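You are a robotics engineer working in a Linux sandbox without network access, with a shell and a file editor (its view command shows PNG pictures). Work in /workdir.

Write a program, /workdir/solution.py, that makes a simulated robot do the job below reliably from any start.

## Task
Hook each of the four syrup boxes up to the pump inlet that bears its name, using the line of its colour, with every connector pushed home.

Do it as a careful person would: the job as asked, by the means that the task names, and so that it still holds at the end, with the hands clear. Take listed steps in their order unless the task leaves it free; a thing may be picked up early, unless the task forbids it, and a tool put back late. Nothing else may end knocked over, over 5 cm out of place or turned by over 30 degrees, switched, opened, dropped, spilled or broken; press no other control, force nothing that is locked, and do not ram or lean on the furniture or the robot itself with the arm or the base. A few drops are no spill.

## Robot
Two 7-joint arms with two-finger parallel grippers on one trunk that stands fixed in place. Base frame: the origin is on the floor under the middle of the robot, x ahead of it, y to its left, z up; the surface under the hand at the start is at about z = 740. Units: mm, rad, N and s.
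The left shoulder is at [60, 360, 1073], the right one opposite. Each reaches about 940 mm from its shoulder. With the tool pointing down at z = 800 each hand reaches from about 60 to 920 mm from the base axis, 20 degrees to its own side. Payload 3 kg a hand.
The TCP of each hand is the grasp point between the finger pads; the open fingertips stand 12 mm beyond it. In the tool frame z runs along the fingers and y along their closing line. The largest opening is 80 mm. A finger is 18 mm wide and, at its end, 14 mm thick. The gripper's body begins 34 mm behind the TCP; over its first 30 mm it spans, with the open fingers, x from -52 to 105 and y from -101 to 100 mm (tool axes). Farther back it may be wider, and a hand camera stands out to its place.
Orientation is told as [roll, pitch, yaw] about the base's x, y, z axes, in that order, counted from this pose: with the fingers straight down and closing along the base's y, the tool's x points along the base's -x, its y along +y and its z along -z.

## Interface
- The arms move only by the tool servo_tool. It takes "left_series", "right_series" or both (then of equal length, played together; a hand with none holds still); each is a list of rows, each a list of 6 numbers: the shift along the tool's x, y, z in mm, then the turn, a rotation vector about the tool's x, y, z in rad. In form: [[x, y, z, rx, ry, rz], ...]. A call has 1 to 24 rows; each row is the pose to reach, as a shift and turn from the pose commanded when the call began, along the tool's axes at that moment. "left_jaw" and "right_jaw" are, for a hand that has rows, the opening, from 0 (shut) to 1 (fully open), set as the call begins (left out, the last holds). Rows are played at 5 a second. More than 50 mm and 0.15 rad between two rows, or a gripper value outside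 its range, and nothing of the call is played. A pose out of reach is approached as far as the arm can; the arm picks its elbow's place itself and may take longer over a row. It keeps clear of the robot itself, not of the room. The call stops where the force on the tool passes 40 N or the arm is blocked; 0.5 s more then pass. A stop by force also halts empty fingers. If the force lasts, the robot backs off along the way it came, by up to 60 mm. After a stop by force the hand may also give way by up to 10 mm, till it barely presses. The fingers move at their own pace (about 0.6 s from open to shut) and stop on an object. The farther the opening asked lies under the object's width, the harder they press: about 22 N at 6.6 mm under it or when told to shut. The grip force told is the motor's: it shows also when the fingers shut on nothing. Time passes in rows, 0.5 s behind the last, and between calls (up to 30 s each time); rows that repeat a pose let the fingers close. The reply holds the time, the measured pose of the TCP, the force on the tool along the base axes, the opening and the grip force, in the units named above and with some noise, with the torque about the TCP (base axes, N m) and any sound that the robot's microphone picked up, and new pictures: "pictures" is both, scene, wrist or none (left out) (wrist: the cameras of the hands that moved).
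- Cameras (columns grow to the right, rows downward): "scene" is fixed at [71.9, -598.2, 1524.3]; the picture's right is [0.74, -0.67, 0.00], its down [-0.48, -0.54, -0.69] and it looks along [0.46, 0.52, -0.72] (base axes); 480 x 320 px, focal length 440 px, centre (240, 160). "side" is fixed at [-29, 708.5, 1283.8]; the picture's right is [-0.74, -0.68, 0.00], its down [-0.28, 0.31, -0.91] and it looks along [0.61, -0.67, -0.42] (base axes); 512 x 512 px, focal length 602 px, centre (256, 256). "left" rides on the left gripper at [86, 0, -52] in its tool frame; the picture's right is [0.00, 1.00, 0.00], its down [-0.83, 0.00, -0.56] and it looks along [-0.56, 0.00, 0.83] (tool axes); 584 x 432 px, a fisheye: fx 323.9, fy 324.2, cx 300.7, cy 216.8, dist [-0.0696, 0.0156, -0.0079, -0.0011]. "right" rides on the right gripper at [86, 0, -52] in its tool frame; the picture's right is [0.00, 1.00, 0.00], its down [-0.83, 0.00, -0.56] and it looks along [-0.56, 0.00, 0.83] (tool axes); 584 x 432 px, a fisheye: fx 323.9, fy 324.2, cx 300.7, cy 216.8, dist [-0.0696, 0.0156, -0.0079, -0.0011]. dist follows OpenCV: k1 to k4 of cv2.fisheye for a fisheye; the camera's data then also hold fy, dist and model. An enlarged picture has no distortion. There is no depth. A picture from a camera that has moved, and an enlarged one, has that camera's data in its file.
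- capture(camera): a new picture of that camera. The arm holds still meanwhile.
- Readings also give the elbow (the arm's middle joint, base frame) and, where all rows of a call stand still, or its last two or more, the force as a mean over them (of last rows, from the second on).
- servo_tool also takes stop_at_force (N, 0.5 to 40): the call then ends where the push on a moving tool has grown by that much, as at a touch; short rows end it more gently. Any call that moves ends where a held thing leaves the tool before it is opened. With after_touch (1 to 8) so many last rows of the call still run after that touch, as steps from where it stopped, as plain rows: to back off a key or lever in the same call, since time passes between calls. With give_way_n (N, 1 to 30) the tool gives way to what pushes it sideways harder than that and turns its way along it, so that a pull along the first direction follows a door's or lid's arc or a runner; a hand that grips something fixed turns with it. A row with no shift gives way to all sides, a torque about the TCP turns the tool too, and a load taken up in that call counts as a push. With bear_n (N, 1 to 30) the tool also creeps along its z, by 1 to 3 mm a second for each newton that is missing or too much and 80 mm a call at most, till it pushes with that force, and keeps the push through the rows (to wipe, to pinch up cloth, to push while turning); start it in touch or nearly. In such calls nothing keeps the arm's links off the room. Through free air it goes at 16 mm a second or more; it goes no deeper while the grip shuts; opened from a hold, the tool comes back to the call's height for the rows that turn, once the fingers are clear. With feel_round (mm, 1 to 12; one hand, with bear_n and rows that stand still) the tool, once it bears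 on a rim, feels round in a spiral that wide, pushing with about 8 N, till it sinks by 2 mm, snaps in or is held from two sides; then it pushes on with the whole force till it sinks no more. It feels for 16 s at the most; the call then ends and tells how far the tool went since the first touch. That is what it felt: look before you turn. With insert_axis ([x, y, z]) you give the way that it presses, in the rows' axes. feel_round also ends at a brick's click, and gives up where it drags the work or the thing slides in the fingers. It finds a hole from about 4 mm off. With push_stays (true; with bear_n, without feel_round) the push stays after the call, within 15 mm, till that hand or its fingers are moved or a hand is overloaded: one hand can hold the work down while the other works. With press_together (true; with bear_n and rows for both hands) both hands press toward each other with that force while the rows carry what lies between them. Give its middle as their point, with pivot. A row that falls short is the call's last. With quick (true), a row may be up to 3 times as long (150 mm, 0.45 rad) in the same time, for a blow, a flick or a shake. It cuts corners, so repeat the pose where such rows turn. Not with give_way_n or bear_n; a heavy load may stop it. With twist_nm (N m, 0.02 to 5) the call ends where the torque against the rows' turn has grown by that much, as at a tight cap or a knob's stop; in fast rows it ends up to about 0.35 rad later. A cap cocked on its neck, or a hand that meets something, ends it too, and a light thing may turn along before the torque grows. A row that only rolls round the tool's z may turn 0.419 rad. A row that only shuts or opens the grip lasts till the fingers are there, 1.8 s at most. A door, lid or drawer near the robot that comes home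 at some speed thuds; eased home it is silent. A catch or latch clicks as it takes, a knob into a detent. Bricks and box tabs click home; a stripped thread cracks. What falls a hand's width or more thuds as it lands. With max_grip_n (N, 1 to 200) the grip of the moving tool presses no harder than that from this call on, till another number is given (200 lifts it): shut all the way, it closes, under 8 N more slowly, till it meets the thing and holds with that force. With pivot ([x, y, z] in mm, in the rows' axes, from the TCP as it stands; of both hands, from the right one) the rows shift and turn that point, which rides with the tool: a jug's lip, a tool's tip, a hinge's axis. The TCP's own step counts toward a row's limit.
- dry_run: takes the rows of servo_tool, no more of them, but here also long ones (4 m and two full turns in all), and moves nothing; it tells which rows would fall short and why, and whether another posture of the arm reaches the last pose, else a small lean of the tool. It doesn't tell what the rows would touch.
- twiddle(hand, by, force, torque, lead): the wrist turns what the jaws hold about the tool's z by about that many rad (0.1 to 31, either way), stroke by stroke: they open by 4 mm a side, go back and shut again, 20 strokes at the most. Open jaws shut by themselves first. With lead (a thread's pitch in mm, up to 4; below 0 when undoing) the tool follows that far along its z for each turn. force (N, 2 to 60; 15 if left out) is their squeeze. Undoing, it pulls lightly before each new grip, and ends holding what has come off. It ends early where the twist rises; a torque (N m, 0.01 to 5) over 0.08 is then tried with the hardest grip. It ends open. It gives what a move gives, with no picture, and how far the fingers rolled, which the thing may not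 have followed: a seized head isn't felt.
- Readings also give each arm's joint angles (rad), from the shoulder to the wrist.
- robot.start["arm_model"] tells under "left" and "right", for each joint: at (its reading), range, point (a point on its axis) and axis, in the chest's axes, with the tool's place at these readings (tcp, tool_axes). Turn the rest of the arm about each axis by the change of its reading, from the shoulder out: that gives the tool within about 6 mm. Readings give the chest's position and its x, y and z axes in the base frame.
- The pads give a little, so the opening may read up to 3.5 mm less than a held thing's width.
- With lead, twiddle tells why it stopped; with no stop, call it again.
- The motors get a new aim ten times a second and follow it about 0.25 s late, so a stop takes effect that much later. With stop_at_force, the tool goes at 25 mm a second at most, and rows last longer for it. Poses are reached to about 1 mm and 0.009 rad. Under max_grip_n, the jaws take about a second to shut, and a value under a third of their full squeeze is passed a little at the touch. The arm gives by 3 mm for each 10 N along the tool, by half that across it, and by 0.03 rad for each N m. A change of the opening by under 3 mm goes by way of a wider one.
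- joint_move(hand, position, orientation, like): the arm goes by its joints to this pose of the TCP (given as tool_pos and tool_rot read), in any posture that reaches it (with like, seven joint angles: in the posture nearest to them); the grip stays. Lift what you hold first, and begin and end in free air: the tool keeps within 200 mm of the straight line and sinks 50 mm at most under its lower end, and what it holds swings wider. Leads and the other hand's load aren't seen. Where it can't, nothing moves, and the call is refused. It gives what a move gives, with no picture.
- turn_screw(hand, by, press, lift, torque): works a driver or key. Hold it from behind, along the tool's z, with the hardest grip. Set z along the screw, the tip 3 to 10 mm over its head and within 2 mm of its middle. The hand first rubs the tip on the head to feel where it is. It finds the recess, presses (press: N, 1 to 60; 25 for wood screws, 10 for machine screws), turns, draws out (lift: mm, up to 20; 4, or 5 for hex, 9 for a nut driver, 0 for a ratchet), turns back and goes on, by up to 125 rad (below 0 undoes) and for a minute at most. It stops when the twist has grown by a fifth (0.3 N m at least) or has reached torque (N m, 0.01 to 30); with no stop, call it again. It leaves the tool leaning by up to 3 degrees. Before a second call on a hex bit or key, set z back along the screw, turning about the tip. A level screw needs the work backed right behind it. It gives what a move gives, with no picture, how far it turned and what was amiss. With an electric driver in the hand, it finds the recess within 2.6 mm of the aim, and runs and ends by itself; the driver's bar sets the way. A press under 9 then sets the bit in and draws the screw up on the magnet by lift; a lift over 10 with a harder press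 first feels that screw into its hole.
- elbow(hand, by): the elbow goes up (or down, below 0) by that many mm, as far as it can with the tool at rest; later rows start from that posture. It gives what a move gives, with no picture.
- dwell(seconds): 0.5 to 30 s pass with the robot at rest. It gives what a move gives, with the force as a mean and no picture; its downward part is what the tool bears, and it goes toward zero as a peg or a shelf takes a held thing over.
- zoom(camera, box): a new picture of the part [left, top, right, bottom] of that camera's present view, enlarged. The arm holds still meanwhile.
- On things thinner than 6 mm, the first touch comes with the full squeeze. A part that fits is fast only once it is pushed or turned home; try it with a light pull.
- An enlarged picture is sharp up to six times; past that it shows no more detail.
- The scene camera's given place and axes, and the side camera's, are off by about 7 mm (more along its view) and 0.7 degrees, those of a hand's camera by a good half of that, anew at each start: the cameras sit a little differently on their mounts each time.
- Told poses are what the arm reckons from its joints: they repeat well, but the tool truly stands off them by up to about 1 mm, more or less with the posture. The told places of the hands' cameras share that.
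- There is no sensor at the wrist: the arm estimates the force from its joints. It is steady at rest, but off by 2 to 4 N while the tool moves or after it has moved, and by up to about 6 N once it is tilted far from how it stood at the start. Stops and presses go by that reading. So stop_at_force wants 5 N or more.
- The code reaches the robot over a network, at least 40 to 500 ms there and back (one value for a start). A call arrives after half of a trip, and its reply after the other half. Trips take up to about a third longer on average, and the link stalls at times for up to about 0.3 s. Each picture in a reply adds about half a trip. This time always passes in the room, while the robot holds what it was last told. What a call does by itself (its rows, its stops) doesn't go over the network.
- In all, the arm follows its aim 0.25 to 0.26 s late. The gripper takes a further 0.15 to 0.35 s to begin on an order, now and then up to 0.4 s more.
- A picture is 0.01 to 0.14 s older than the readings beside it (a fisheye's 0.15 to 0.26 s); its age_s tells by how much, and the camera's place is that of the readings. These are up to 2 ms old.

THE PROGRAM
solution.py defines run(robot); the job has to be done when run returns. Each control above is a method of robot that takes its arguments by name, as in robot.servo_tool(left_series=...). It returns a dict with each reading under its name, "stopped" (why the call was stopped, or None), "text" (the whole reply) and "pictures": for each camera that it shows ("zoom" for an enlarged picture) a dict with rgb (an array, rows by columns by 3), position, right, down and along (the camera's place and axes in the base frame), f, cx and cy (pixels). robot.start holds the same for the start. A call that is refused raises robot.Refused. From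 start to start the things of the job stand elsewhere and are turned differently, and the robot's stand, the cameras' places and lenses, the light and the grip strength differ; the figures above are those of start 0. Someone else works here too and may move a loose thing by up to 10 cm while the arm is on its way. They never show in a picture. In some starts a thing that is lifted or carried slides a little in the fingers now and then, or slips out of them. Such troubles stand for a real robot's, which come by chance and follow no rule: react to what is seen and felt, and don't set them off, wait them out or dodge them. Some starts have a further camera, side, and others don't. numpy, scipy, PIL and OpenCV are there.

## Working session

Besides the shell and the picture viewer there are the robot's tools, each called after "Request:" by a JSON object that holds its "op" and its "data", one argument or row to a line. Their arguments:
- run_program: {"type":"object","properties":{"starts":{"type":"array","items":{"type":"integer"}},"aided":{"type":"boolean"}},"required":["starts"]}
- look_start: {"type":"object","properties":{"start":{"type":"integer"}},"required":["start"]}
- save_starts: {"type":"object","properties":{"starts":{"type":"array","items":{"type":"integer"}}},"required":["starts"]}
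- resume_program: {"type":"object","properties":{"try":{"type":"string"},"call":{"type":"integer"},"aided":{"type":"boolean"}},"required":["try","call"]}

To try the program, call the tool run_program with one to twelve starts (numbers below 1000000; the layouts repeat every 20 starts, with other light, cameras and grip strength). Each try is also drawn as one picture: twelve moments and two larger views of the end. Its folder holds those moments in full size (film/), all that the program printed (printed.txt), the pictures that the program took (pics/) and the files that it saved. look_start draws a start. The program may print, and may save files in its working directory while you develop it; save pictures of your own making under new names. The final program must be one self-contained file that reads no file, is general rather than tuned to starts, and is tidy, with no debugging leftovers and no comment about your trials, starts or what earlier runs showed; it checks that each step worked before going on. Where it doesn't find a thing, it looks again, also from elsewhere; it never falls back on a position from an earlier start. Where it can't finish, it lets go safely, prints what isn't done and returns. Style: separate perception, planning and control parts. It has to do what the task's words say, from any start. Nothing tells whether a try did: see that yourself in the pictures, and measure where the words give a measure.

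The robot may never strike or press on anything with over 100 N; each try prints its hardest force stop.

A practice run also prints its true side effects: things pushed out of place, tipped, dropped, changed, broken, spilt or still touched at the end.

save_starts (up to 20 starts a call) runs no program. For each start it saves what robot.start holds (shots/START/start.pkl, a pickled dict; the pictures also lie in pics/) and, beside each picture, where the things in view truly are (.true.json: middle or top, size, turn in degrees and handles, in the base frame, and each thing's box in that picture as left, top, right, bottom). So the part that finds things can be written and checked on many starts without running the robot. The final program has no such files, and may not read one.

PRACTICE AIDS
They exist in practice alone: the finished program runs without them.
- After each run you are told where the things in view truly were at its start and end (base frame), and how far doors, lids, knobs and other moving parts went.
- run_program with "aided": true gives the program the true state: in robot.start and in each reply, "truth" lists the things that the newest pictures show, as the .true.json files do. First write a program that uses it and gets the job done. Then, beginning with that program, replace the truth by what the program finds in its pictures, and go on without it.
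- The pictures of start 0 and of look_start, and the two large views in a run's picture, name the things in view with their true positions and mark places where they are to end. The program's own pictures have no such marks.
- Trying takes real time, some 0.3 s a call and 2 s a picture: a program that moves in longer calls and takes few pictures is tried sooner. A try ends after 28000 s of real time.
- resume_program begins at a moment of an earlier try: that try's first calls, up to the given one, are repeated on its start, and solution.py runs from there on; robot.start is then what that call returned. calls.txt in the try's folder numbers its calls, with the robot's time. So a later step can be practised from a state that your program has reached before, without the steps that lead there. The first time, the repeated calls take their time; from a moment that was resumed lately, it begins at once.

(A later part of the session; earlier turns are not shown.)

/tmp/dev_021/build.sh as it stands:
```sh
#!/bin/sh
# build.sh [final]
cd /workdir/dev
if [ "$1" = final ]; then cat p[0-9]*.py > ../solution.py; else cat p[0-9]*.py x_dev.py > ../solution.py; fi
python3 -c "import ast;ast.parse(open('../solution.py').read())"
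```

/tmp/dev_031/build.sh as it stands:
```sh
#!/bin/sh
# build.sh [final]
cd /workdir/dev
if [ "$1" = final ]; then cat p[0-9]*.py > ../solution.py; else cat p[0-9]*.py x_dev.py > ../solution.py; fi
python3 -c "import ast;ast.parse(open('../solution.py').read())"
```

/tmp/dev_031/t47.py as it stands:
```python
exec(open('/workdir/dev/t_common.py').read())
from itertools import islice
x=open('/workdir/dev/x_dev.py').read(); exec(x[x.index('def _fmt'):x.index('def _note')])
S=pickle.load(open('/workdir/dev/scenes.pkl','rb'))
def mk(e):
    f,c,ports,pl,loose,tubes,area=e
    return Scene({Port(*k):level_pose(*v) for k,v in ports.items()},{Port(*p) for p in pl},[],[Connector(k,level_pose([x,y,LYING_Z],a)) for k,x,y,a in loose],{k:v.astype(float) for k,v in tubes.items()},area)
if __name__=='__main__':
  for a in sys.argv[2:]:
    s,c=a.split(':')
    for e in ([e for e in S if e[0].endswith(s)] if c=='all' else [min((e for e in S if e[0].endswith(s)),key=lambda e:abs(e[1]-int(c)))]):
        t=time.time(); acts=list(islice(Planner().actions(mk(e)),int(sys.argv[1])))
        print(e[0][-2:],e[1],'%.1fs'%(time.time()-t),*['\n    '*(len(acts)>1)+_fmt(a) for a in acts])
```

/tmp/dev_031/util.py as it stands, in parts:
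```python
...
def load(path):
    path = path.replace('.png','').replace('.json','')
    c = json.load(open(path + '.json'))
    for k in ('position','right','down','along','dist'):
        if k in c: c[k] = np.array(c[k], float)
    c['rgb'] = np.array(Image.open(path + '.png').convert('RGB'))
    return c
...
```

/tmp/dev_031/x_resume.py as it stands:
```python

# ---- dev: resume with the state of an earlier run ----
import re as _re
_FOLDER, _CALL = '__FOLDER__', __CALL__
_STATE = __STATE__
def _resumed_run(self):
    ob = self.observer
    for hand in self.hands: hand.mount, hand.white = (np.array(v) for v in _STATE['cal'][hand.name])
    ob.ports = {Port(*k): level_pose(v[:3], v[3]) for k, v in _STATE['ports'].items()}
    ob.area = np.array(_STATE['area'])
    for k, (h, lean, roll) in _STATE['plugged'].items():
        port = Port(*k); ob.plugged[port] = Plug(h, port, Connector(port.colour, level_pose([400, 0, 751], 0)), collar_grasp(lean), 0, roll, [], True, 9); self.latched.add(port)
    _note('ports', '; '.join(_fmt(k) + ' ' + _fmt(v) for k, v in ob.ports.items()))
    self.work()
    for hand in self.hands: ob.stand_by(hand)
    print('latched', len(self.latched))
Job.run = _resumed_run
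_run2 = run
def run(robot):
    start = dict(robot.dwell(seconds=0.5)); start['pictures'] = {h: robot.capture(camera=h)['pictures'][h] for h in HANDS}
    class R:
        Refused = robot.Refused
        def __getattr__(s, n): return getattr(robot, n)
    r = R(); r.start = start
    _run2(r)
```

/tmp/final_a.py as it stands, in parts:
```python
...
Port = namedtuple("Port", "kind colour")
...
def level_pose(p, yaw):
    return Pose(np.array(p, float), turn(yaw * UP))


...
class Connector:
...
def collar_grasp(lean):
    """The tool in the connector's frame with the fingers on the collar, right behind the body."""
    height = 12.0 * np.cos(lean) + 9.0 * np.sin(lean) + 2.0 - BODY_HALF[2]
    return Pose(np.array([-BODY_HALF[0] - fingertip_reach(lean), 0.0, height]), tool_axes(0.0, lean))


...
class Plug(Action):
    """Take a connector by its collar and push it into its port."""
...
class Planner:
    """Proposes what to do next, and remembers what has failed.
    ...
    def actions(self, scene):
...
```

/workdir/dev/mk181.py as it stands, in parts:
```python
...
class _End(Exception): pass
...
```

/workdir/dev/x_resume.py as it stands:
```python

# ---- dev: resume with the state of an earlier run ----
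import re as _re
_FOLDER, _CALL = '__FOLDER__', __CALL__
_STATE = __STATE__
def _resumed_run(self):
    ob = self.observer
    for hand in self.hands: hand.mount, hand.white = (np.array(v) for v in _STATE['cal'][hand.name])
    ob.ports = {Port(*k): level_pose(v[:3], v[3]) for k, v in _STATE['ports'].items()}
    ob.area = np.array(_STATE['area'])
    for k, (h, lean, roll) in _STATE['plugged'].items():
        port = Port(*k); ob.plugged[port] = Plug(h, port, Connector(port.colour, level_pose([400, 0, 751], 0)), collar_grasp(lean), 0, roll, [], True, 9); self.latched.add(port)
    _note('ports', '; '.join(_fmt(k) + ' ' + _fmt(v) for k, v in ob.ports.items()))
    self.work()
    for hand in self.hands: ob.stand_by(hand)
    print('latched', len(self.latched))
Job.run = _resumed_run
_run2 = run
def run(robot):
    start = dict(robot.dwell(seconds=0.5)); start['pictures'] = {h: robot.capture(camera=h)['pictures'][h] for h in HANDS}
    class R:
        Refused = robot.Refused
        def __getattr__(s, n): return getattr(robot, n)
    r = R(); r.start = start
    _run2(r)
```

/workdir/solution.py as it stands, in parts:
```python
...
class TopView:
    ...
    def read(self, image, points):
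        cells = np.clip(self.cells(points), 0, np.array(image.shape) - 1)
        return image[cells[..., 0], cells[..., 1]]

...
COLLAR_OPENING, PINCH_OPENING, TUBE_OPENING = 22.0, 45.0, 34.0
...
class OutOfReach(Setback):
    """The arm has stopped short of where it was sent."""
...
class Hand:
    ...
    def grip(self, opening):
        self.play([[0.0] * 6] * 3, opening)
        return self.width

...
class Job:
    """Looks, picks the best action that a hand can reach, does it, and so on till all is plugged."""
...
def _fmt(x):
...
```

```bash
cd /workdir; cut -c1-170 runs/038_start181/trace.txt | sed -n 4,62p; python3 - <<'E'
import pickle, numpy as np
np.set_printoptions(precision=2,suppress=True,linewidth=200)
log=pickle.load(open('/workdir/runs/038_start181/log.pkl','rb'))[1]
for i,(n,kw,r) in enumerate(log[:48]):
    if 'left_joint angles' in r and ('left_series' in kw or kw.get('hand')=='left'): print(i+1,n[:5],np.array(r['left_joint angles']),np.array(r['left_elbow']).round(),np.array(r['left_tool_pos']).round(), [l[60:140] for l in r['text'].split('\n') if 'short' in l or 'reach' in l or 'limit' in l])
E
```

```text
  2 scene  -> Scene(red 399 497 y66)
  3   dry left every row is in reach
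  3 choose  -> [left Plug left box:red at 399 497 y66 grasp y0 l19 cost 69 roll -25 easy 0 tube 3]
  4   servo l t1214 n14 {'left_jaw': 1.0} p [426.5 561.3 987.3] r [ 0.1 15.  65.9] F [-0.8  1.   1.6] w 79.8  
  5   zoom {'camera': 'left', 'box': [225, 37, 377, 189]} 
  5 find_again  -> Connector(red P(399.3 495.6 751.0 y66.4 p0.0 r0))
  6   dry left every row is in reach
  7   servo l t1217 n6  p [388.6 469.9 985.2] r [ -0.2 -19.3  66.4] F [ 2.5  2.1 -0.1] w 79.8  
  8   servo l t1226 n7 {'stop_at_force': 15.0} p [387.6 468.3 836.5] r [  0.2 -18.9  66.3] F [1.  3.6 2.8] w 79.8  
  9   zoom {'camera': 'left', 'box': [227, 127, 380, 280]} 
  9 hover  -> P(398.7 496.0 751.0 y66.4 p0.0 r-0)
 10   servo l t1229 n2 {'stop_at_force': 12.0, 'left_jaw': 0.28} p [385.2 466.  786.1] r [  0.  -18.7  66.4] F [ 1.5  0.3 -0.5] w 21.9  
 11   servo l t1230 n1 {'stop_at_force': 12.0} p [385.4 465.  778.4] r [  0.  -18.7  66.4] F [-0.1  0.7  0.8] w 21.9  
 12   servo l t1232 n3 {'stop_at_force': 8.0} p [385.3 465.9 756.2] r [  0.  -19.2  66.4] F [1.4 1.2 1.4] w 21.9  
 13   servo l t1234 n3 {'left_jaw': 0.19} p [385.2 465.9 756.3] r [ -0.1 -19.2  66.4] F [1.8 0.3 0.7] w 15.0  
 14   servo l t1236 n6 {'stop_at_force': 8.0} p [388.9 472.6 756.1] r [ -0.1 -19.2  66.4] F [0.6 0.5 0.4] w 15.0  
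 15   servo l t1237 n3 {'left_jaw': 0.0} p [388.8 472.5 756.2] r [ -0.1 -19.2  66.4] F [0.3 0.8 1.1] w 9.0  
 15 take_by_collar  -> P(-28.2 0.0 5.2 y180.0 p-19.0 r180)
 16   dry left every row is in reach
 17   servo l t1246 n19 {'stop_at_force': 12.0} p [433.6 471.9 856.7] r [-26.2 -17.2   7.3] F [ 1.9  1.7 -0.5] w 9.0  
 18   zoom {'camera': 'left', 'box': [233, 197, 369, 333]} 
 19   servo l t1250 n2 {'stop_at_force': 12.0} p [444.  441.2 794.7] r [-26.2 -17.2   6.9] F [ 1.4  1.3 -0.7] w 9.0  
 20   servo l t1251 n1 {'stop_at_force': 12.0} p [450.8 440.5 794.9] r [-26.2 -17.2   6.9] F [ 0.8  1.4 -0.7] w 9.0  
 20 push_home P(498.2 437.5 790.1 y-1.4 p0.0 r-25) tool P(470.0 440.3 794.9 y-173.1 p-17.2 r-154)
 21   servo l t1255 n3 {'bear_n': 13.0, 'feel_round': 8.0} p [466.2 441.8 794.2] r [-26.2 -17.    6.9] F [-2.1  0.8 -0.6] w 9.0  STOP stopped in row 3 (left hand): it san
 22   servo l t1258 n13 {'stop_at_force': 14.0} p [470.1 441.8 794.6] r [-26.1 -16.9   6.8] F [-10.4   0.2   1.3] w 9.0 HEARD snap 
 23   servo l t1260 n3 {'left_jaw': 0.19} p [470.1 441.7 794.5] r [-26.1 -17.    6.9] F [0.7 0.5 0.9] w 15.0  
 24   servo l t1262 n2 {'stop_at_force': 8.0} p [470.5 441.  794.1] r [-26.1 -16.8   6.8] F [-4.3  0.6 -1.1] w 15.0  
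 25   servo l t1265 n12 {'stop_at_force': 13.0} p [470.6 440.8 794.2] r [-26.  -16.7   6.7] F [-0.2  3.1 -0.5] w 15.0  STOP stopped in row 12 (left hand): the force on th
 26   servo l t1266 n3 {'left_jaw': 0.28} p [470.8 440.4 795.1] r [-26.4 -16.9   6.9] F [-1.3  0.7  0.1] w 21.9  
 27   servo l t1269 n5 {'stop_at_force': 15.0} p [466.  453.5 822.1] r [-26.4 -17.    6.8] F [ 0.6 -0.3  0.3] w 21.9  
 27 plug  -> None
 28   dry left every row is in reach
 29   servo l t1276 n5 {'stop_at_force': 12.0} p [466.1 452.9 984.8] r [-26.4 -17.    6.8] F [ 1.9 -0.6 -0.2] w 21.9  
 30   dry left every row is in reach
 31   servo l t1280 n2 {'stop_at_force': 12.0} p [ 466.2  452.6 1045.6] r [-26.5 -17.1   6.9] F [0.9 3.1 0.5] w 21.9  
 32   joint l t1283 n0 {'hand': 'left'} p [ 338.2  381.4 1126.7] r [-0.1  8.  -0.1] F [-0.3  1.4  0.8] w 21.9  
 33   servo l t1285 n4 {'left_jaw': 1.0} p [ 337.7  381.2 1126.6] r [-0.1  8.  -0.1] F [0.3 2.2 0.3] w 79.6  
 34   capture {'camera': 'left'} 
 35   capture {'camera': 'right'} 
 35 scene  -> Scene()
 36   joint l t1289 n0 {'hand': 'left'} p [ 587.6  111.2 1046.3] r [ 0.   8.  -0.1] F [1.9 2.1 1.8] w 79.6  
 37   servo l t1290 n4 {'left_jaw': 1.0} p [ 587.6  111.6 1046.5] r [-0.1  8.  -0.1] F [2.4 2.1 0.8] w 79.6  
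 38   zoom {'camera': 'left', 'box': [254, 35, 352, 133]} 
 38 gap pump:red -> 0.50
 39   joint l t1293 n0 {'hand': 'left'} p [ 587.9  170.7 1046.9] r [-0.1  8.  -0.1] F [0.  1.2 2. ] w 79.6  
 40   servo l t1295 n4 {'left_jaw': 1.0} p [ 586.8  172.7 1046.3] r [-0.1  8.  -0.1] F [0.3 1.9 1.8] w 79.6  
 41   zoom {'camera': 'left', 'box': [253, 35, 351, 134]} 
 41 gap pump:orange -> 0.87
 42   joint l t1298 n0 {'hand': 'left'} p [ 577.8  294.8 1046.3] r [ 0.1  7.9 -1.6] F [-0.3  2.1  0.4] w 79.6  
 43   servo l t1301 n4 {'left_jaw': 1.0} p [ 576.7  296.9 1046.5] r [ 0.1  7.9 -2.1] F [0.4 1.1 0.5] w 79.6  
 44   zoom {'camera': 'left', 'box': [251, 35, 350, 133]} 
 44 gap box:green -> 1.10
 45   joint l t1304 n0 {'hand': 'left'} p [ 567.7  435.9 1046.6] r [ 0.   8.  -0.6] F [0.2 1.6 2.7] w 79.6  
 46   servo l t1306 n4 {'left_jaw': 1.0} p [ 566.9  437.9 1046.8] r [ 0.   8.  -0.6] F [0.2 2.3 2.4] w 79.6  
 47   zoom {'camera': 'left', 'box': [252, 35, 351, 133]} 
 47 gap box:red -> 0.72
 48   joint l t1309 n0 {'hand': 'left'} p [ 337.8  381.6 1126.4] r [-0.1  8.  -0.1] F [1.8 1.8 1.2] w 79.6  
 49   servo l t1311 n4 {'left_jaw': 1.0} p [ 338.   381.4 1126.4] r [-0.2  8.1 -0.2] F [1.8 0.6 0.5] w 79.6  
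4 servo [-0.41 -0.15 -0.15  2.44  0.14  1.07  0.52] [  84.  384. 1398.] [426. 561. 987.] []
7 servo [-0.45 -0.62  0.24  2.96 -0.23  0.59  1.09] [ -39.  291. 1376.] [389. 470. 985.] []
8 servo [-1.59 -0.76  1.84  2.84  1.49  0.4   0.02] [ 145.  129. 1288.] [388. 468. 836.] []
10 servo [-1.78 -0.85  2.09  2.75  1.8   0.39 -0.17] [ 186.  117. 1251.] [385. 466. 786.] []
11 servo [-1.8  -0.87  2.12  2.73  1.83  0.4  -0.18] [ 190.  113. 1243.] [385. 465. 778.] []
12 servo [-1.84 -0.96  2.19  2.69  1.94  0.43 -0.23] [ 200.  102. 1216.] [385. 466. 756.] []
13 servo [-1.84 -0.96  2.19  2.69  1.94  0.43 -0.24] [ 200.  102. 1216.] [385. 466. 756.] []
14 servo [-1.86 -0.97  2.18  2.68  1.94  0.45 -0.25] [ 206.  103. 1212.] [389. 473. 756.] []
15 servo [-1.86 -0.97  2.18  2.68  1.94  0.45 -0.25] [ 206.  103. 1212.] [389. 472. 756.] []
17 servo [-2.02 -0.29  1.66  2.7   1.39  0.81 -1.49] [ 177.  309. 1374.] [434. 472. 857.] []
19 servo [-2.29 -0.51  2.06  2.64  1.7   0.91 -1.64] [ 239.  266. 1329.] [444. 441. 795.] []
20 servo [-2.29 -0.53  2.07  2.62  1.7   0.91 -1.62] [ 242.  264. 1327.] [451. 440. 795.] []
21 servo [-2.31 -0.56  2.08  2.58  1.69  0.93 -1.59] [ 249.  259. 1320.] [466. 442. 794.] []
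22 servo [-2.31 -0.57  2.08  2.57  1.69  0.93 -1.58] [ 251.  258. 1318.] [470. 442. 795.] []
23 servo [-2.31 -0.57  2.08  2.57  1.69  0.93 -1.58] [ 250.  258. 1318.] [470. 442. 794.] []
24 servo [-2.31 -0.57  2.09  2.57  1.69  0.93 -1.58] [ 251.  257. 1317.] [470. 441. 794.] []
25 servo [-2.3  -0.57  2.08  2.57  1.69  0.94 -1.58] [ 251.  256. 1317.] [471. 441. 794.] []
26 servo [-2.3  -0.57  2.08  2.57  1.69  0.94 -1.58] [ 250.  257. 1318.] [471. 440. 795.] []
27 servo [-2.24 -0.49  1.96  2.6   1.58  0.92 -1.54] [ 229.  270. 1337.] [466. 454. 822.] []
29 servo [-1.46 -0.59  1.04  2.63  1.21  1.16 -1.16] [ 115.  213. 1359.] [466. 453. 985.] []
31 servo [-1.42 -0.7   0.9   2.58  1.13  1.33 -1.07] [  99.  188. 1348.] [ 466.  453. 1046.] []
32 joint [-0.07 -0.81 -0.    2.61 -0.01  1.48 -0.07] [-112.  349. 1350.] [ 338.  381. 1127.] []
33 servo [-0.07 -0.81 -0.    2.61 -0.01  1.48 -0.07] [-112.  349. 1350.] [ 338.  381. 1127.] []
36 joint [0.36 0.2  0.06 1.85 0.05 1.22 0.41] [ 192.  304. 1366.] [ 588.  111. 1046.] []
37 servo [0.36 0.2  0.06 1.85 0.05 1.22 0.41] [ 192.  304. 1366.] [ 588.  112. 1046.] []
39 joint [0.31 0.13 0.02 1.94 0.04 1.2  0.31] [ 178.  321. 1375.] [ 588.  171. 1047.] []
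40 servo [0.3  0.13 0.02 1.94 0.04 1.2  0.31] [ 177.  321. 1376.] [ 587.  173. 1046.] []
42 joint [ 0.19  0.02 -0.07  2.08  0.01  1.18  0.09] [ 149.  349. 1387.] [ 578.  295. 1046.] []
43 servo [ 0.19  0.02 -0.07  2.08  0.01  1.18  0.07] [ 148.  349. 1387.] [ 577.  297. 1046.] []
45 joint [ 0.05  0.   -0.19  2.11 -0.02  1.17 -0.14] [ 142.  372. 1389.] [ 568.  436. 1047.] []
46 servo [ 0.05 -0.   -0.2   2.11 -0.02  1.17 -0.14] [ 141.  372. 1389.] [ 567.  438. 1047.] []
48 joint [-0.07 -0.81 -0.01  2.61 -0.01  1.48 -0.07] [-112.  349. 1351.] [ 338.  382. 1126.] []
```

View /workdir/runs/038_start181/film.png

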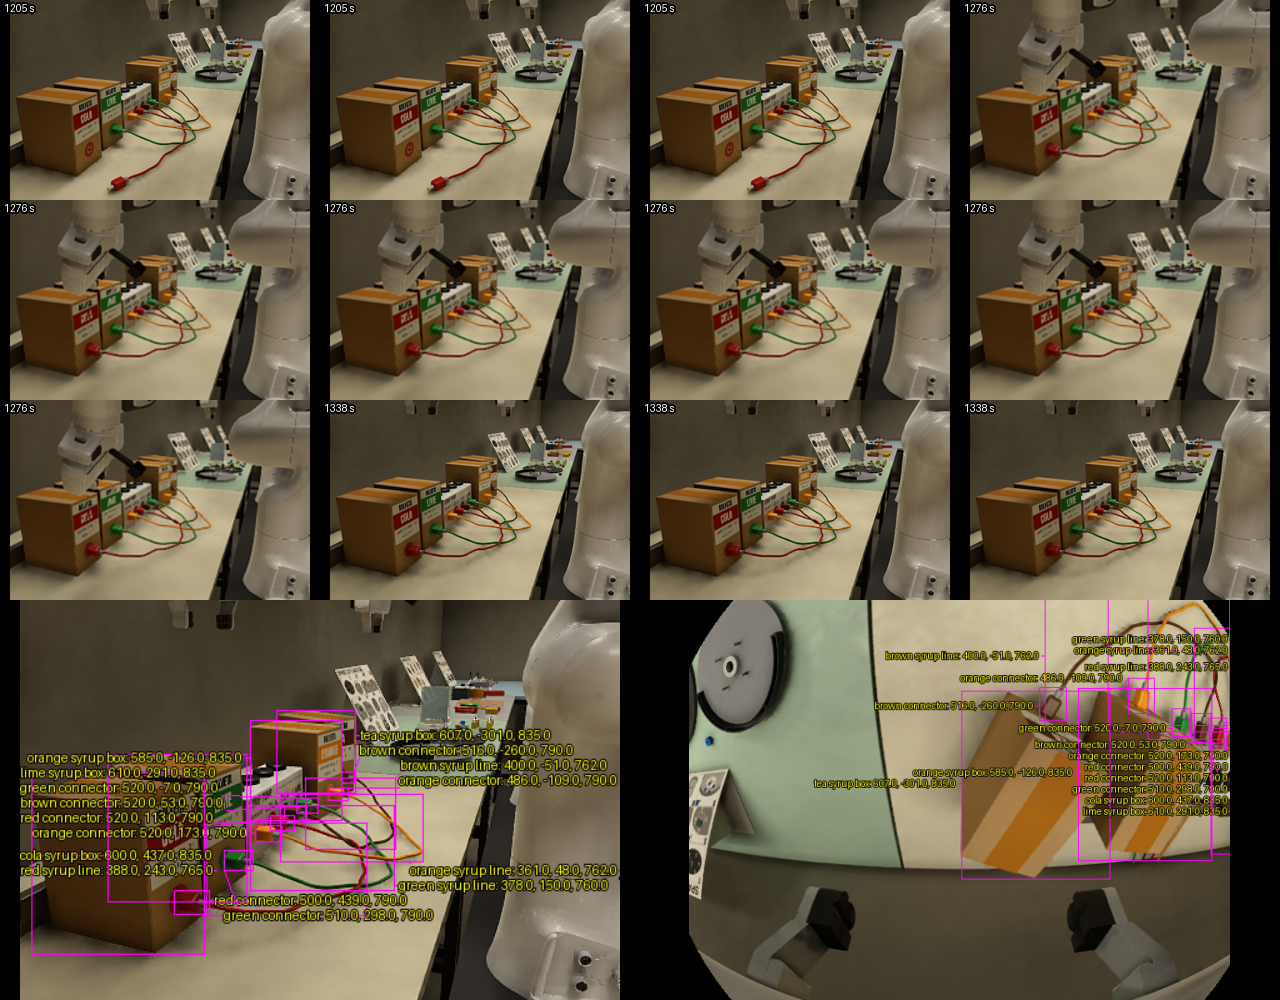

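```bash
cd /workdir/dev; python3 mk181.py 1 3; python3 - <<'E'
s=open('/workdir/solution.py').read()
s+='''
_hv=Job.hover
def _hover(s, hand, scene, action, opening, posture=None):
    r=_hv(s, hand, scene, action, opening, posture)
    if posture is None and isinstance(action, Plug):
        hand.grip(COLLAR_OPENING); raise OutOfReach('injected')
    return r
Job.hover=_hover
def _stop(s): raise _End()
Job.all_seated=_stop
'''
open('/workdir/solution.py','w').write(s)
E
```

```text
{'cal': {'left': [[8.726202434960616, -1.6657637622805581, -7.544880636069169, 0.0026689894258286346, -0.00614156195103657, -0.008440332404197412], [152.65625, 140.41015625, 112.9169921875]], 'right': [[-2.1230664738115608, 3.6573381469355706, 4.412044475882694, 8.021816509310523e-05, -0.00282168160
```

Request:
{"op": "resume_program", "data": {
  "try": "036_start181",
  "call": 516
}}

```text
start 181: the program ran to its end; ended at 1317 s after 50 calls; force stops 0; side effects: none; picture: runs/039_start181/film.png
truly, at the start (base frame, mm): orange syrup line middle [262.0, 91.0, 744.0]; orange connector middle [241.0, 386.0, 751.0], turned 4.0 degrees; orange connector middle [279.0, -203.0, 751.0], turned -176.0 degrees; red syrup line middle [335.0, 8.0, 744.0]; red connector middle [333.0, 303.0, 751.0], turned 0.0 degrees; red connector middle [332.0, -287.0, 751.0], turned 180.0 degrees; brown syrup line middle [474.0, -43.0, 744.0]; brown connector middle [481.0, 253.0, 751.0], turned -4.0 degrees; brown connector middle [477.0, -338.0, 751.0], turned -178.0 degrees; green syrup line middle [456.0, 192.0, 744.0]; green connector middle [468.0, 487.0, 751.0], turned -3.0 degrees; green connector middle [439.0, -103.0, 751.0], turned 177.0 degrees; orange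 syrup box middle [585.0, -126.0, 835.0], turned -100.0 degrees; lime syrup box middle [610.0, 291.0, 835.0], turned -94.0 degrees; cola syrup box middle [600.0, 437.0, 835.0], turned -91.0 degrees; tea syrup box middle [607.0, -301.0, 835.0], turned -114.0 degrees
truly, at the end (base frame, mm): orange syrup line middle [361.0, 48.0, 762.0]; orange connector middle [520.0, 173.0, 790.0], turned -90.0 degrees; orange connector middle [486.0, -109.0, 790.0], turned -100.0 degrees; red syrup line middle [388.0, 243.0, 765.0]; red connector middle [500.0, 439.0, 790.0], turned -92.0 degrees; red connector middle [520.0, 113.0, 790.0], turned -90.0 degrees; brown syrup line middle [400.0, -51.0, 762.0]; brown connector middle [520.0, 53.0, 790.0], turned -90.0 degrees; brown connector middle [516.0, -260.0, 790.0], turned -114.0 degrees; green syrup line middle [378.0, 150.0, 760.0]; green connector middle [510.0, 298.0, 790.0], turned -93.0 degrees; green connector middle [520.0, -7.0, 790.0], turned -90.0 degrees; orange syrup box middle [585.0, -126.0, 835.0], turned -100.0 degrees; cola syrup box middle [600.0, 437.0, 835.0], turned -91.0 degrees; tea syrup box middle [607.0, -301.0, 835.0], turned -114.0 degrees; lime syrup box middle [610.0, 291.0, 835.0], turned -94.0 degrees
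Traceback (most recent call last):
  File "solution.py", line 1943, in run
    try: _run(_Proxy(robot))
         ~~~~^^^^^^^^^^^^^^^
  File "solution.py", line 1871, in run
    Job(robot).run()
    ~~~~~~~~~~~~~~^^
  File "solution.py", line 1974, in _resumed_run
    self.work()
    ~~~~~~~~~^^
  File "solution.py", line 1615, in work
    if (heard("pop") or unsure or not acted) and self.all_seated() and not acted:
                                                 ~~~~~~~~~~~~~~~^^
  File "solution.py", line 1994, in _stop
    def _stop(s): raise _End()
                  ^^^^^^^^^^^^
<run_path>._End
```

```bash
cd /workdir; cut -c1-150 runs/039_start181/trace.txt | sed -n 4,50p | grep -v "^ *[0-9]*   servo"; python3 - <<'E'
import pickle, numpy as np
np.set_printoptions(precision=2,suppress=True,linewidth=200)
log=pickle.load(open('/workdir/runs/039_start181/log.pkl','rb'))[1]
for i,(n,kw,r) in enumerate(log[:48]):
    if 'left_joint angles' in r and ('left_series' in kw or kw.get('hand')=='left'): print(i+1,n[:5],np.array(r['left_joint angles']),np.array(r['left_elbow']).round(),np.array(r['left_tool_pos']).round(), r.get('heard') or '', [l[60:140] for l in r['text'].split('\n') if 'short' in l or 'reach' in l or 'limit' in l])
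E
```

```text
  2 scene  -> Scene(red 399 497 y66)
  3   dry left every row is in reach
  3 choose  -> [left Plug left box:red at 399 497 y66 grasp y0 l19 cost 69 roll -25 easy 0 tube 3]
  5   zoom {'camera': 'left', 'box': [226, 37, 379, 189]} 
  5 find_again  -> Connector(red P(399.3 495.6 751.0 y66.4 p0.0 r0))
  6   dry left every row is in reach
  9   zoom {'camera': 'left', 'box': [227, 126, 380, 279]} 
  9 hover  -> P(398.9 495.2 751.0 y66.4 p0.0 r-0)
 10 take_by_collar SETBACK injected
 11   dry left every row is in reach
 14   zoom {'camera': 'left', 'box': [229, 36, 381, 188]} 
 14 find_again  -> Connector(red P(399.3 495.9 751.0 y66.4 p0.0 r0))
 15   dry left every row is in reach
 17   joint l t1244 n0 {'hand': 'left'} p [ 388.6  470.3 1044.6] r [  0.2 -19.1  66.5] F [1.4 1.6 0.9] w 79.6  
 18   dry left every row is in reach
 21   zoom {'camera': 'left', 'box': [225, 124, 380, 279]} 
 21 hover  -> P(398.9 495.8 751.0 y66.4 p0.0 r0)
 29 take_by_collar  -> P(-28.2 0.0 6.0 y180.0 p-19.0 r180)
 30   dry left every row is in reach
 32   zoom {'camera': 'left', 'box': [234, 197, 371, 334]} 
 34 push_home P(498.8 436.8 790.3 y-1.4 p0.0 r-25) tool P(470.7 440.1 795.7 y-173.1 p-17.2 r-154)
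4 servo [-0.41 -0.15 -0.15  2.44  0.14  1.07  0.52] [  84.  384. 1398.] [427. 561. 987.]  []
7 servo [-0.45 -0.62  0.24  2.96 -0.23  0.6   1.1 ] [ -37.  291. 1377.] [388. 470. 985.]  []
8 servo [-1.2  -0.01  0.77  2.85 -1.36  0.21  2.05] [ 134.  392. 1390.] [388. 469. 837.]  []
10 servo [-1.2  -0.01  0.77  2.85 -1.36  0.21  2.05] [ 134.  392. 1390.] [388. 469. 837.]  []
12 servo [-0.26 -0.61  0.01  2.95 -0.43  0.64  1.23] [ -48.  330. 1380.] [387. 469. 985.]  []
13 servo [-0.11 -0.17 -0.44  2.45  0.09  1.06  0.56] [  75.  397. 1397.] [428. 560. 988.]  []
16 servo [-0.12 -0.26 -0.42  2.37  0.06  1.21  0.61] [  47.  392. 1398.] [ 428.  560. 1045.]  []
17 joint [-1.03 -1.02  0.85  2.84  0.59  0.93  0.44] [ -11.  122. 1285.] [ 389.  470. 1045.]  []
19 servo [-1.02 -0.89  0.96  2.92  0.68  0.72  0.45] [   4.  141. 1309.] [388. 470. 986.]  []
20 servo [-1.81 -0.32  1.86  2.96  0.64 -0.02  0.6 ] [ 165.  261. 1366.] [388. 471. 836.]  []
22 servo [-2.51 -0.37  2.52  2.94  0.41 -0.25  0.81] [ 232.  294. 1343.] [386. 465. 786.]  []
23 servo [-2.57 -0.4   2.57  2.93  0.37 -0.27  0.84] [ 242.  297. 1337.] [385. 466. 777.]  []
24 servo [-2.57 -0.39  2.56  2.93  0.37 -0.26  0.84] [ 240.  299. 1339.] [385. 466. 779.]  []
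25 servo [-2.58 -0.4   2.57  2.93  0.36 -0.27  0.84] [ 241.  299. 1338.] [385. 466. 778.]  []
26 servo [-2.64 -0.5   2.59  2.91  0.17 -0.34  1.02] [ 268.  295. 1316.] [386. 465. 756.]  []
27 servo [-2.64 -0.5   2.59  2.91  0.17 -0.34  1.01] [ 268.  296. 1316.] [386. 465. 756.]  []
28 servo [-2.58 -0.53  2.45  2.9  -0.09 -0.34  1.2 ] [ 270.  290. 1313.] [390. 472. 757.]  []
29 servo [-2.58 -0.53  2.45  2.9  -0.09 -0.34  1.2 ] [ 270.  289. 1313.] [389. 472. 757.]  []
31 servo [-2.15  0.96  1.3   2.74 -1.05  0.46  0.15] [ -21.  631. 1236.] [434. 472. 857.]  []
33 servo [-1.82  0.93  0.99  2.66 -1.29  0.24  0.36] [  59.  648. 1226.] [444. 442. 795.]  []
34 servo [-1.79  0.93  0.99  2.64 -1.3   0.23  0.38] [  67.  649. 1225.] [452. 440. 796.]  []
35 servo [-1.74  0.93  0.99  2.61 -1.28  0.23  0.41] [  79.  649. 1224.] [466. 441. 796.]  []
36 servo [-1.74  0.94  0.99  2.6  -1.26  0.23  0.4 ] [  82.  649. 1223.] [470. 441. 795.] snap []
37 servo [-1.74  0.94  0.99  2.6  -1.26  0.23  0.4 ] [  82.  649. 1223.] [470. 441. 795.]  []
38 servo [-1.75  0.94  1.    2.6  -1.25  0.25  0.37] [  79.  650. 1222.] [469. 440. 797.]  []
39 servo [-1.74  0.94  1.    2.6  -1.25  0.25  0.38] [  82.  650. 1222.] [471. 440. 795.]  []
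40 servo [-1.74  0.94  1.    2.6  -1.24  0.25  0.37] [  81.  650. 1222.] [471. 440. 796.]  []
41 servo [-1.87  0.94  1.12  2.64 -1.14  0.33  0.28] [  49.  646. 1231.] [467. 453. 823.]  []
43 servo [-2.27  1.05  1.76  2.69 -0.78  0.75  0.22] [ -49.  616. 1244.] [466. 453. 986.]  []
45 servo [-2.31  1.1   1.93  2.64 -0.68  0.89  0.24] [ -63.  612. 1241.] [ 466.  453. 1044.]  []
46 joint [-0.07 -0.81  0.    2.61 -0.01  1.48 -0.07] [-112.  348. 1350.] [ 338.  382. 1127.]  []
47 servo [-0.07 -0.81  0.    2.61 -0.01  1.48 -0.07] [-112.  347. 1350.] [ 338.  382. 1127.]  []
```

```bash
cd /workdir; dev/build.sh final; (cd dev; python3 lint.py); cp solution.py /tmp/final_c.py; md5sum solution.py; diff /tmp/final_a.py solution.py
cd dev; cat > t78.py <<'E'
exec(open('/workdir/dev/t47.py').read().split("if __name__")[0])
S=pickle.load(open('/workdir/dev/scenes181.pkl','rb'))
for e in S[2:6]:
    sc=mk(e); p=Planner(); p.moves[Port('box','red')]=3
    p.failed.append(Plug('left',Port('box','red'),Connector('red',level_pose([382,418,751],0.9)),collar_grasp(0.33),0,0,[],0,0))
    p.failed.append(Plug('left',Port('box','red'),Connector('red',level_pose([399,497,751],0.9)),collar_grasp(0.33),0,0,[],0,0))
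    print(e[1],[_fmt(a) for a in islice(p.actions(sc),1)])
E
(timeout 200 python3 t78.py & timeout 200 python3 t47.py 1 137:all > /tmp/plan_c1.txt 2>&1; wait); diff <(sed -E 's/ [0-9.]+s / /; s/cost [0-9]+//' /tmp/plan_before1.txt | grep ^37) <(sed -E 's/ [0-9.]+s / /; s/cost [0-9]+//' /tmp/plan_c1.txt)
```

```text
unused []
long [] trailing []
blank lines 1 before line 16 # ======================================
['# Shapes and frames (mm)', "# A connector's frame has its origin in the middle of the body and its x along the spigot.", '# Perception', '# ---- Ports ---------------------------------------------------------------------------', '# ---- Lines ---------------------------------------------------------------------------', '# Planning', '# Control', "# The left camera's place, heading and lean (degrees); the right one's are their mirror image.", "# The left camera's places for looking down on the table, counted from the pump's foot on the floor."]
['print(f"Not done: the {SYRUPS[port.colour]} line is not home in its {port.kind} port.")', 'print(f"Trying again: {setback}.")', 'print(f"Trying again: the {port.colour} connector has come out of its {port.kind} port.")']
1872
11cd175ac511b91449f176b246b853dc  solution.py
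725a726
>     balls((-20, -95, -150), (20, -40, -103), 12, 14),
1032c1033
< def shifts_for(scene, connector, port, lanes, least=15.0):
---
> def shifts_for(scene, connector, port, lanes, least=15.0, shunned=()):
1042c1043,1045
<     goals, goal_costs = resting_places(scene, connector, port, lanes, least) if room.max() >= 3.0 else ([], [])
---
>     if room.max() < 3.0:
>         return
>     goals, goal_costs = resting_places(scene, connector, port, lanes, least, shunned)
1050c1053,1054
<             totals[hard.clearance(tools, shape) < 5.0] = np.inf
---
>             gaps = hard.clearance(tools, shape)
>             totals = np.where(gaps < 5.0, np.inf, totals + 3.0 * np.maximum(12.0 - gaps, 0))
1107c1111
< def resting_places(scene, connector, port, lanes, least):
---
> def resting_places(scene, connector, port, lanes, least, shunned=()):
1131a1136,1137
>     for pose in shunned:
>         costs += 250.0 * (np.linalg.norm(places - pose.p, axis=1) < 35.0)
1151c1157
<     planner asks of its place.
---
>     planner asks of its place. It isn't laid again where plugging it has failed.
1225c1231,1232
<                 yield shifts_for(scene, ends[moved], moved, lanes, 15.0 + 20.0 * min(self.moves[moved], 3))
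---
>                 shunned = [old.connector.pose for old in self.failed if type(old) is Plug and old.port == moved]
>                 yield shifts_for(scene, ends[moved], moved, lanes, 15.0 + 20.0 * min(self.moves[moved], 3), shunned)
1245a1253,1256
> class OutOfReach(Setback):
>     """The arm has stopped short of where it was sent."""
> 
> 
1266a1278
>     ELBOW_IN = [-0.9, -1.1, 0.9, 2.9, 0.7, 1.0, 0.4]
1321c1333
<                 raise Setback(f"the {self.name} hand fell short")
---
>                 raise OutOfReach(f"the {self.name} hand fell short")
1387,1390c1399,1400
<     def go_elbow_up(self, pose):
<         """Goes to a pose high above the table, in the posture that leaves its joints the most play."""
<         if self.is_at(pose, 5.0, 0.03):
<             return
---
>     def go_by_joints(self, pose, like):
>         """Rises, then goes to a pose high above the table in the posture nearest to the given one."""
1396,1397c1406,1412
<                                                      orientation=turned.tolist(), like=self.ELBOW_UP))
<         self.go_looking(pose)
---
>                                                      orientation=turned.tolist(), like=like))
> 
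>     def go_elbow_up(self, pose):
>         """Goes to a pose high above the table, in the posture that leaves its joints the most play."""
>         if not self.is_at(pose, 5.0, 0.03):
>             self.go_by_joints(pose, self.ELBOW_UP)
>             self.go_looking(pose)
1637c1652
<     def hover(self, hand, scene, action, opening):
---
>     def hover(self, hand, scene, action, opening, posture=None):
1642a1658,1659
>         if posture:
>             hand.go_by_joints(at_height(pick, CLEAR_Z + 60.0), posture)
1696c1713,1718
<         grasp = self.take_by_collar(hand, scene, action)
---
>         """Near its shoulder the wrist may run out of turn; it then has more with the elbow swung inward."""
>         try:
>             grasp = self.take_by_collar(hand, scene, action)
>         except OutOfReach:
>             hand.rise()
>             grasp = self.take_by_collar(hand, scene, action, Hand.ELBOW_IN)
1716c1738
<     def take_by_collar(self, hand, scene, action):
---
>     def take_by_collar(self, hand, scene, action, posture=None):
1718c1740
<         lying = as_taken(self.hover(hand, scene, action, COLLAR_OPENING), lean_of(action.grasp))
---
>         lying = as_taken(self.hover(hand, scene, action, COLLAR_OPENING, posture), lean_of(action.grasp))
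549 ['Plug left box:red at 401 419 y45 grasp y0 l19 cost 91 roll -25 easy 0 tube 7']
574 ['Shift left box:red at 400 498 y66 grasp y-90 l-10 cost 99 goal 323 530 f-8 l-10']
590 ['Shift left box:red at 400 498 y66 grasp y-90 l-10 cost 99 goal 323 530 f-8 l-10']
615 ['Shift left box:red at 382 418 y51 grasp y-90 l-0 cost 94 goal 382 530 f-30 l-0']
2c2
< 37 94 Shift left box:green at 508 436 y63 grasp y-70 l28  goal 404 453 f-7 l28
---
> 37 94 Shift left box:green at 508 436 y63 grasp y-70 l28  goal 421 280 f-27 l28
14c14
< 37 465 Shift left box:red at 335 330 y48 grasp y-90 l-20  goal 385 212 f-68 l-20
---
> 37 465 Shift left box:red at 335 330 y48 grasp y-90 l-30  goal 402 210 f-68 l-30
16,17c16,17
< 37 525 Shift left box:red at 421 252 y18 grasp y-110 l-30  goal 389 163 f-90 l-30
< 37 539 Shift left box:red at 419 254 y21 grasp y-110 l-30  goal 387 165 f-87 l-30
---
> 37 525 Shift left box:red at 421 252 y18 grasp y-110 l-30  goal 374 179 f-86 l-30
> 37 539 Shift left box:red at 419 254 y21 grasp y-110 l-30  goal 372 181 f-83 l-30
```

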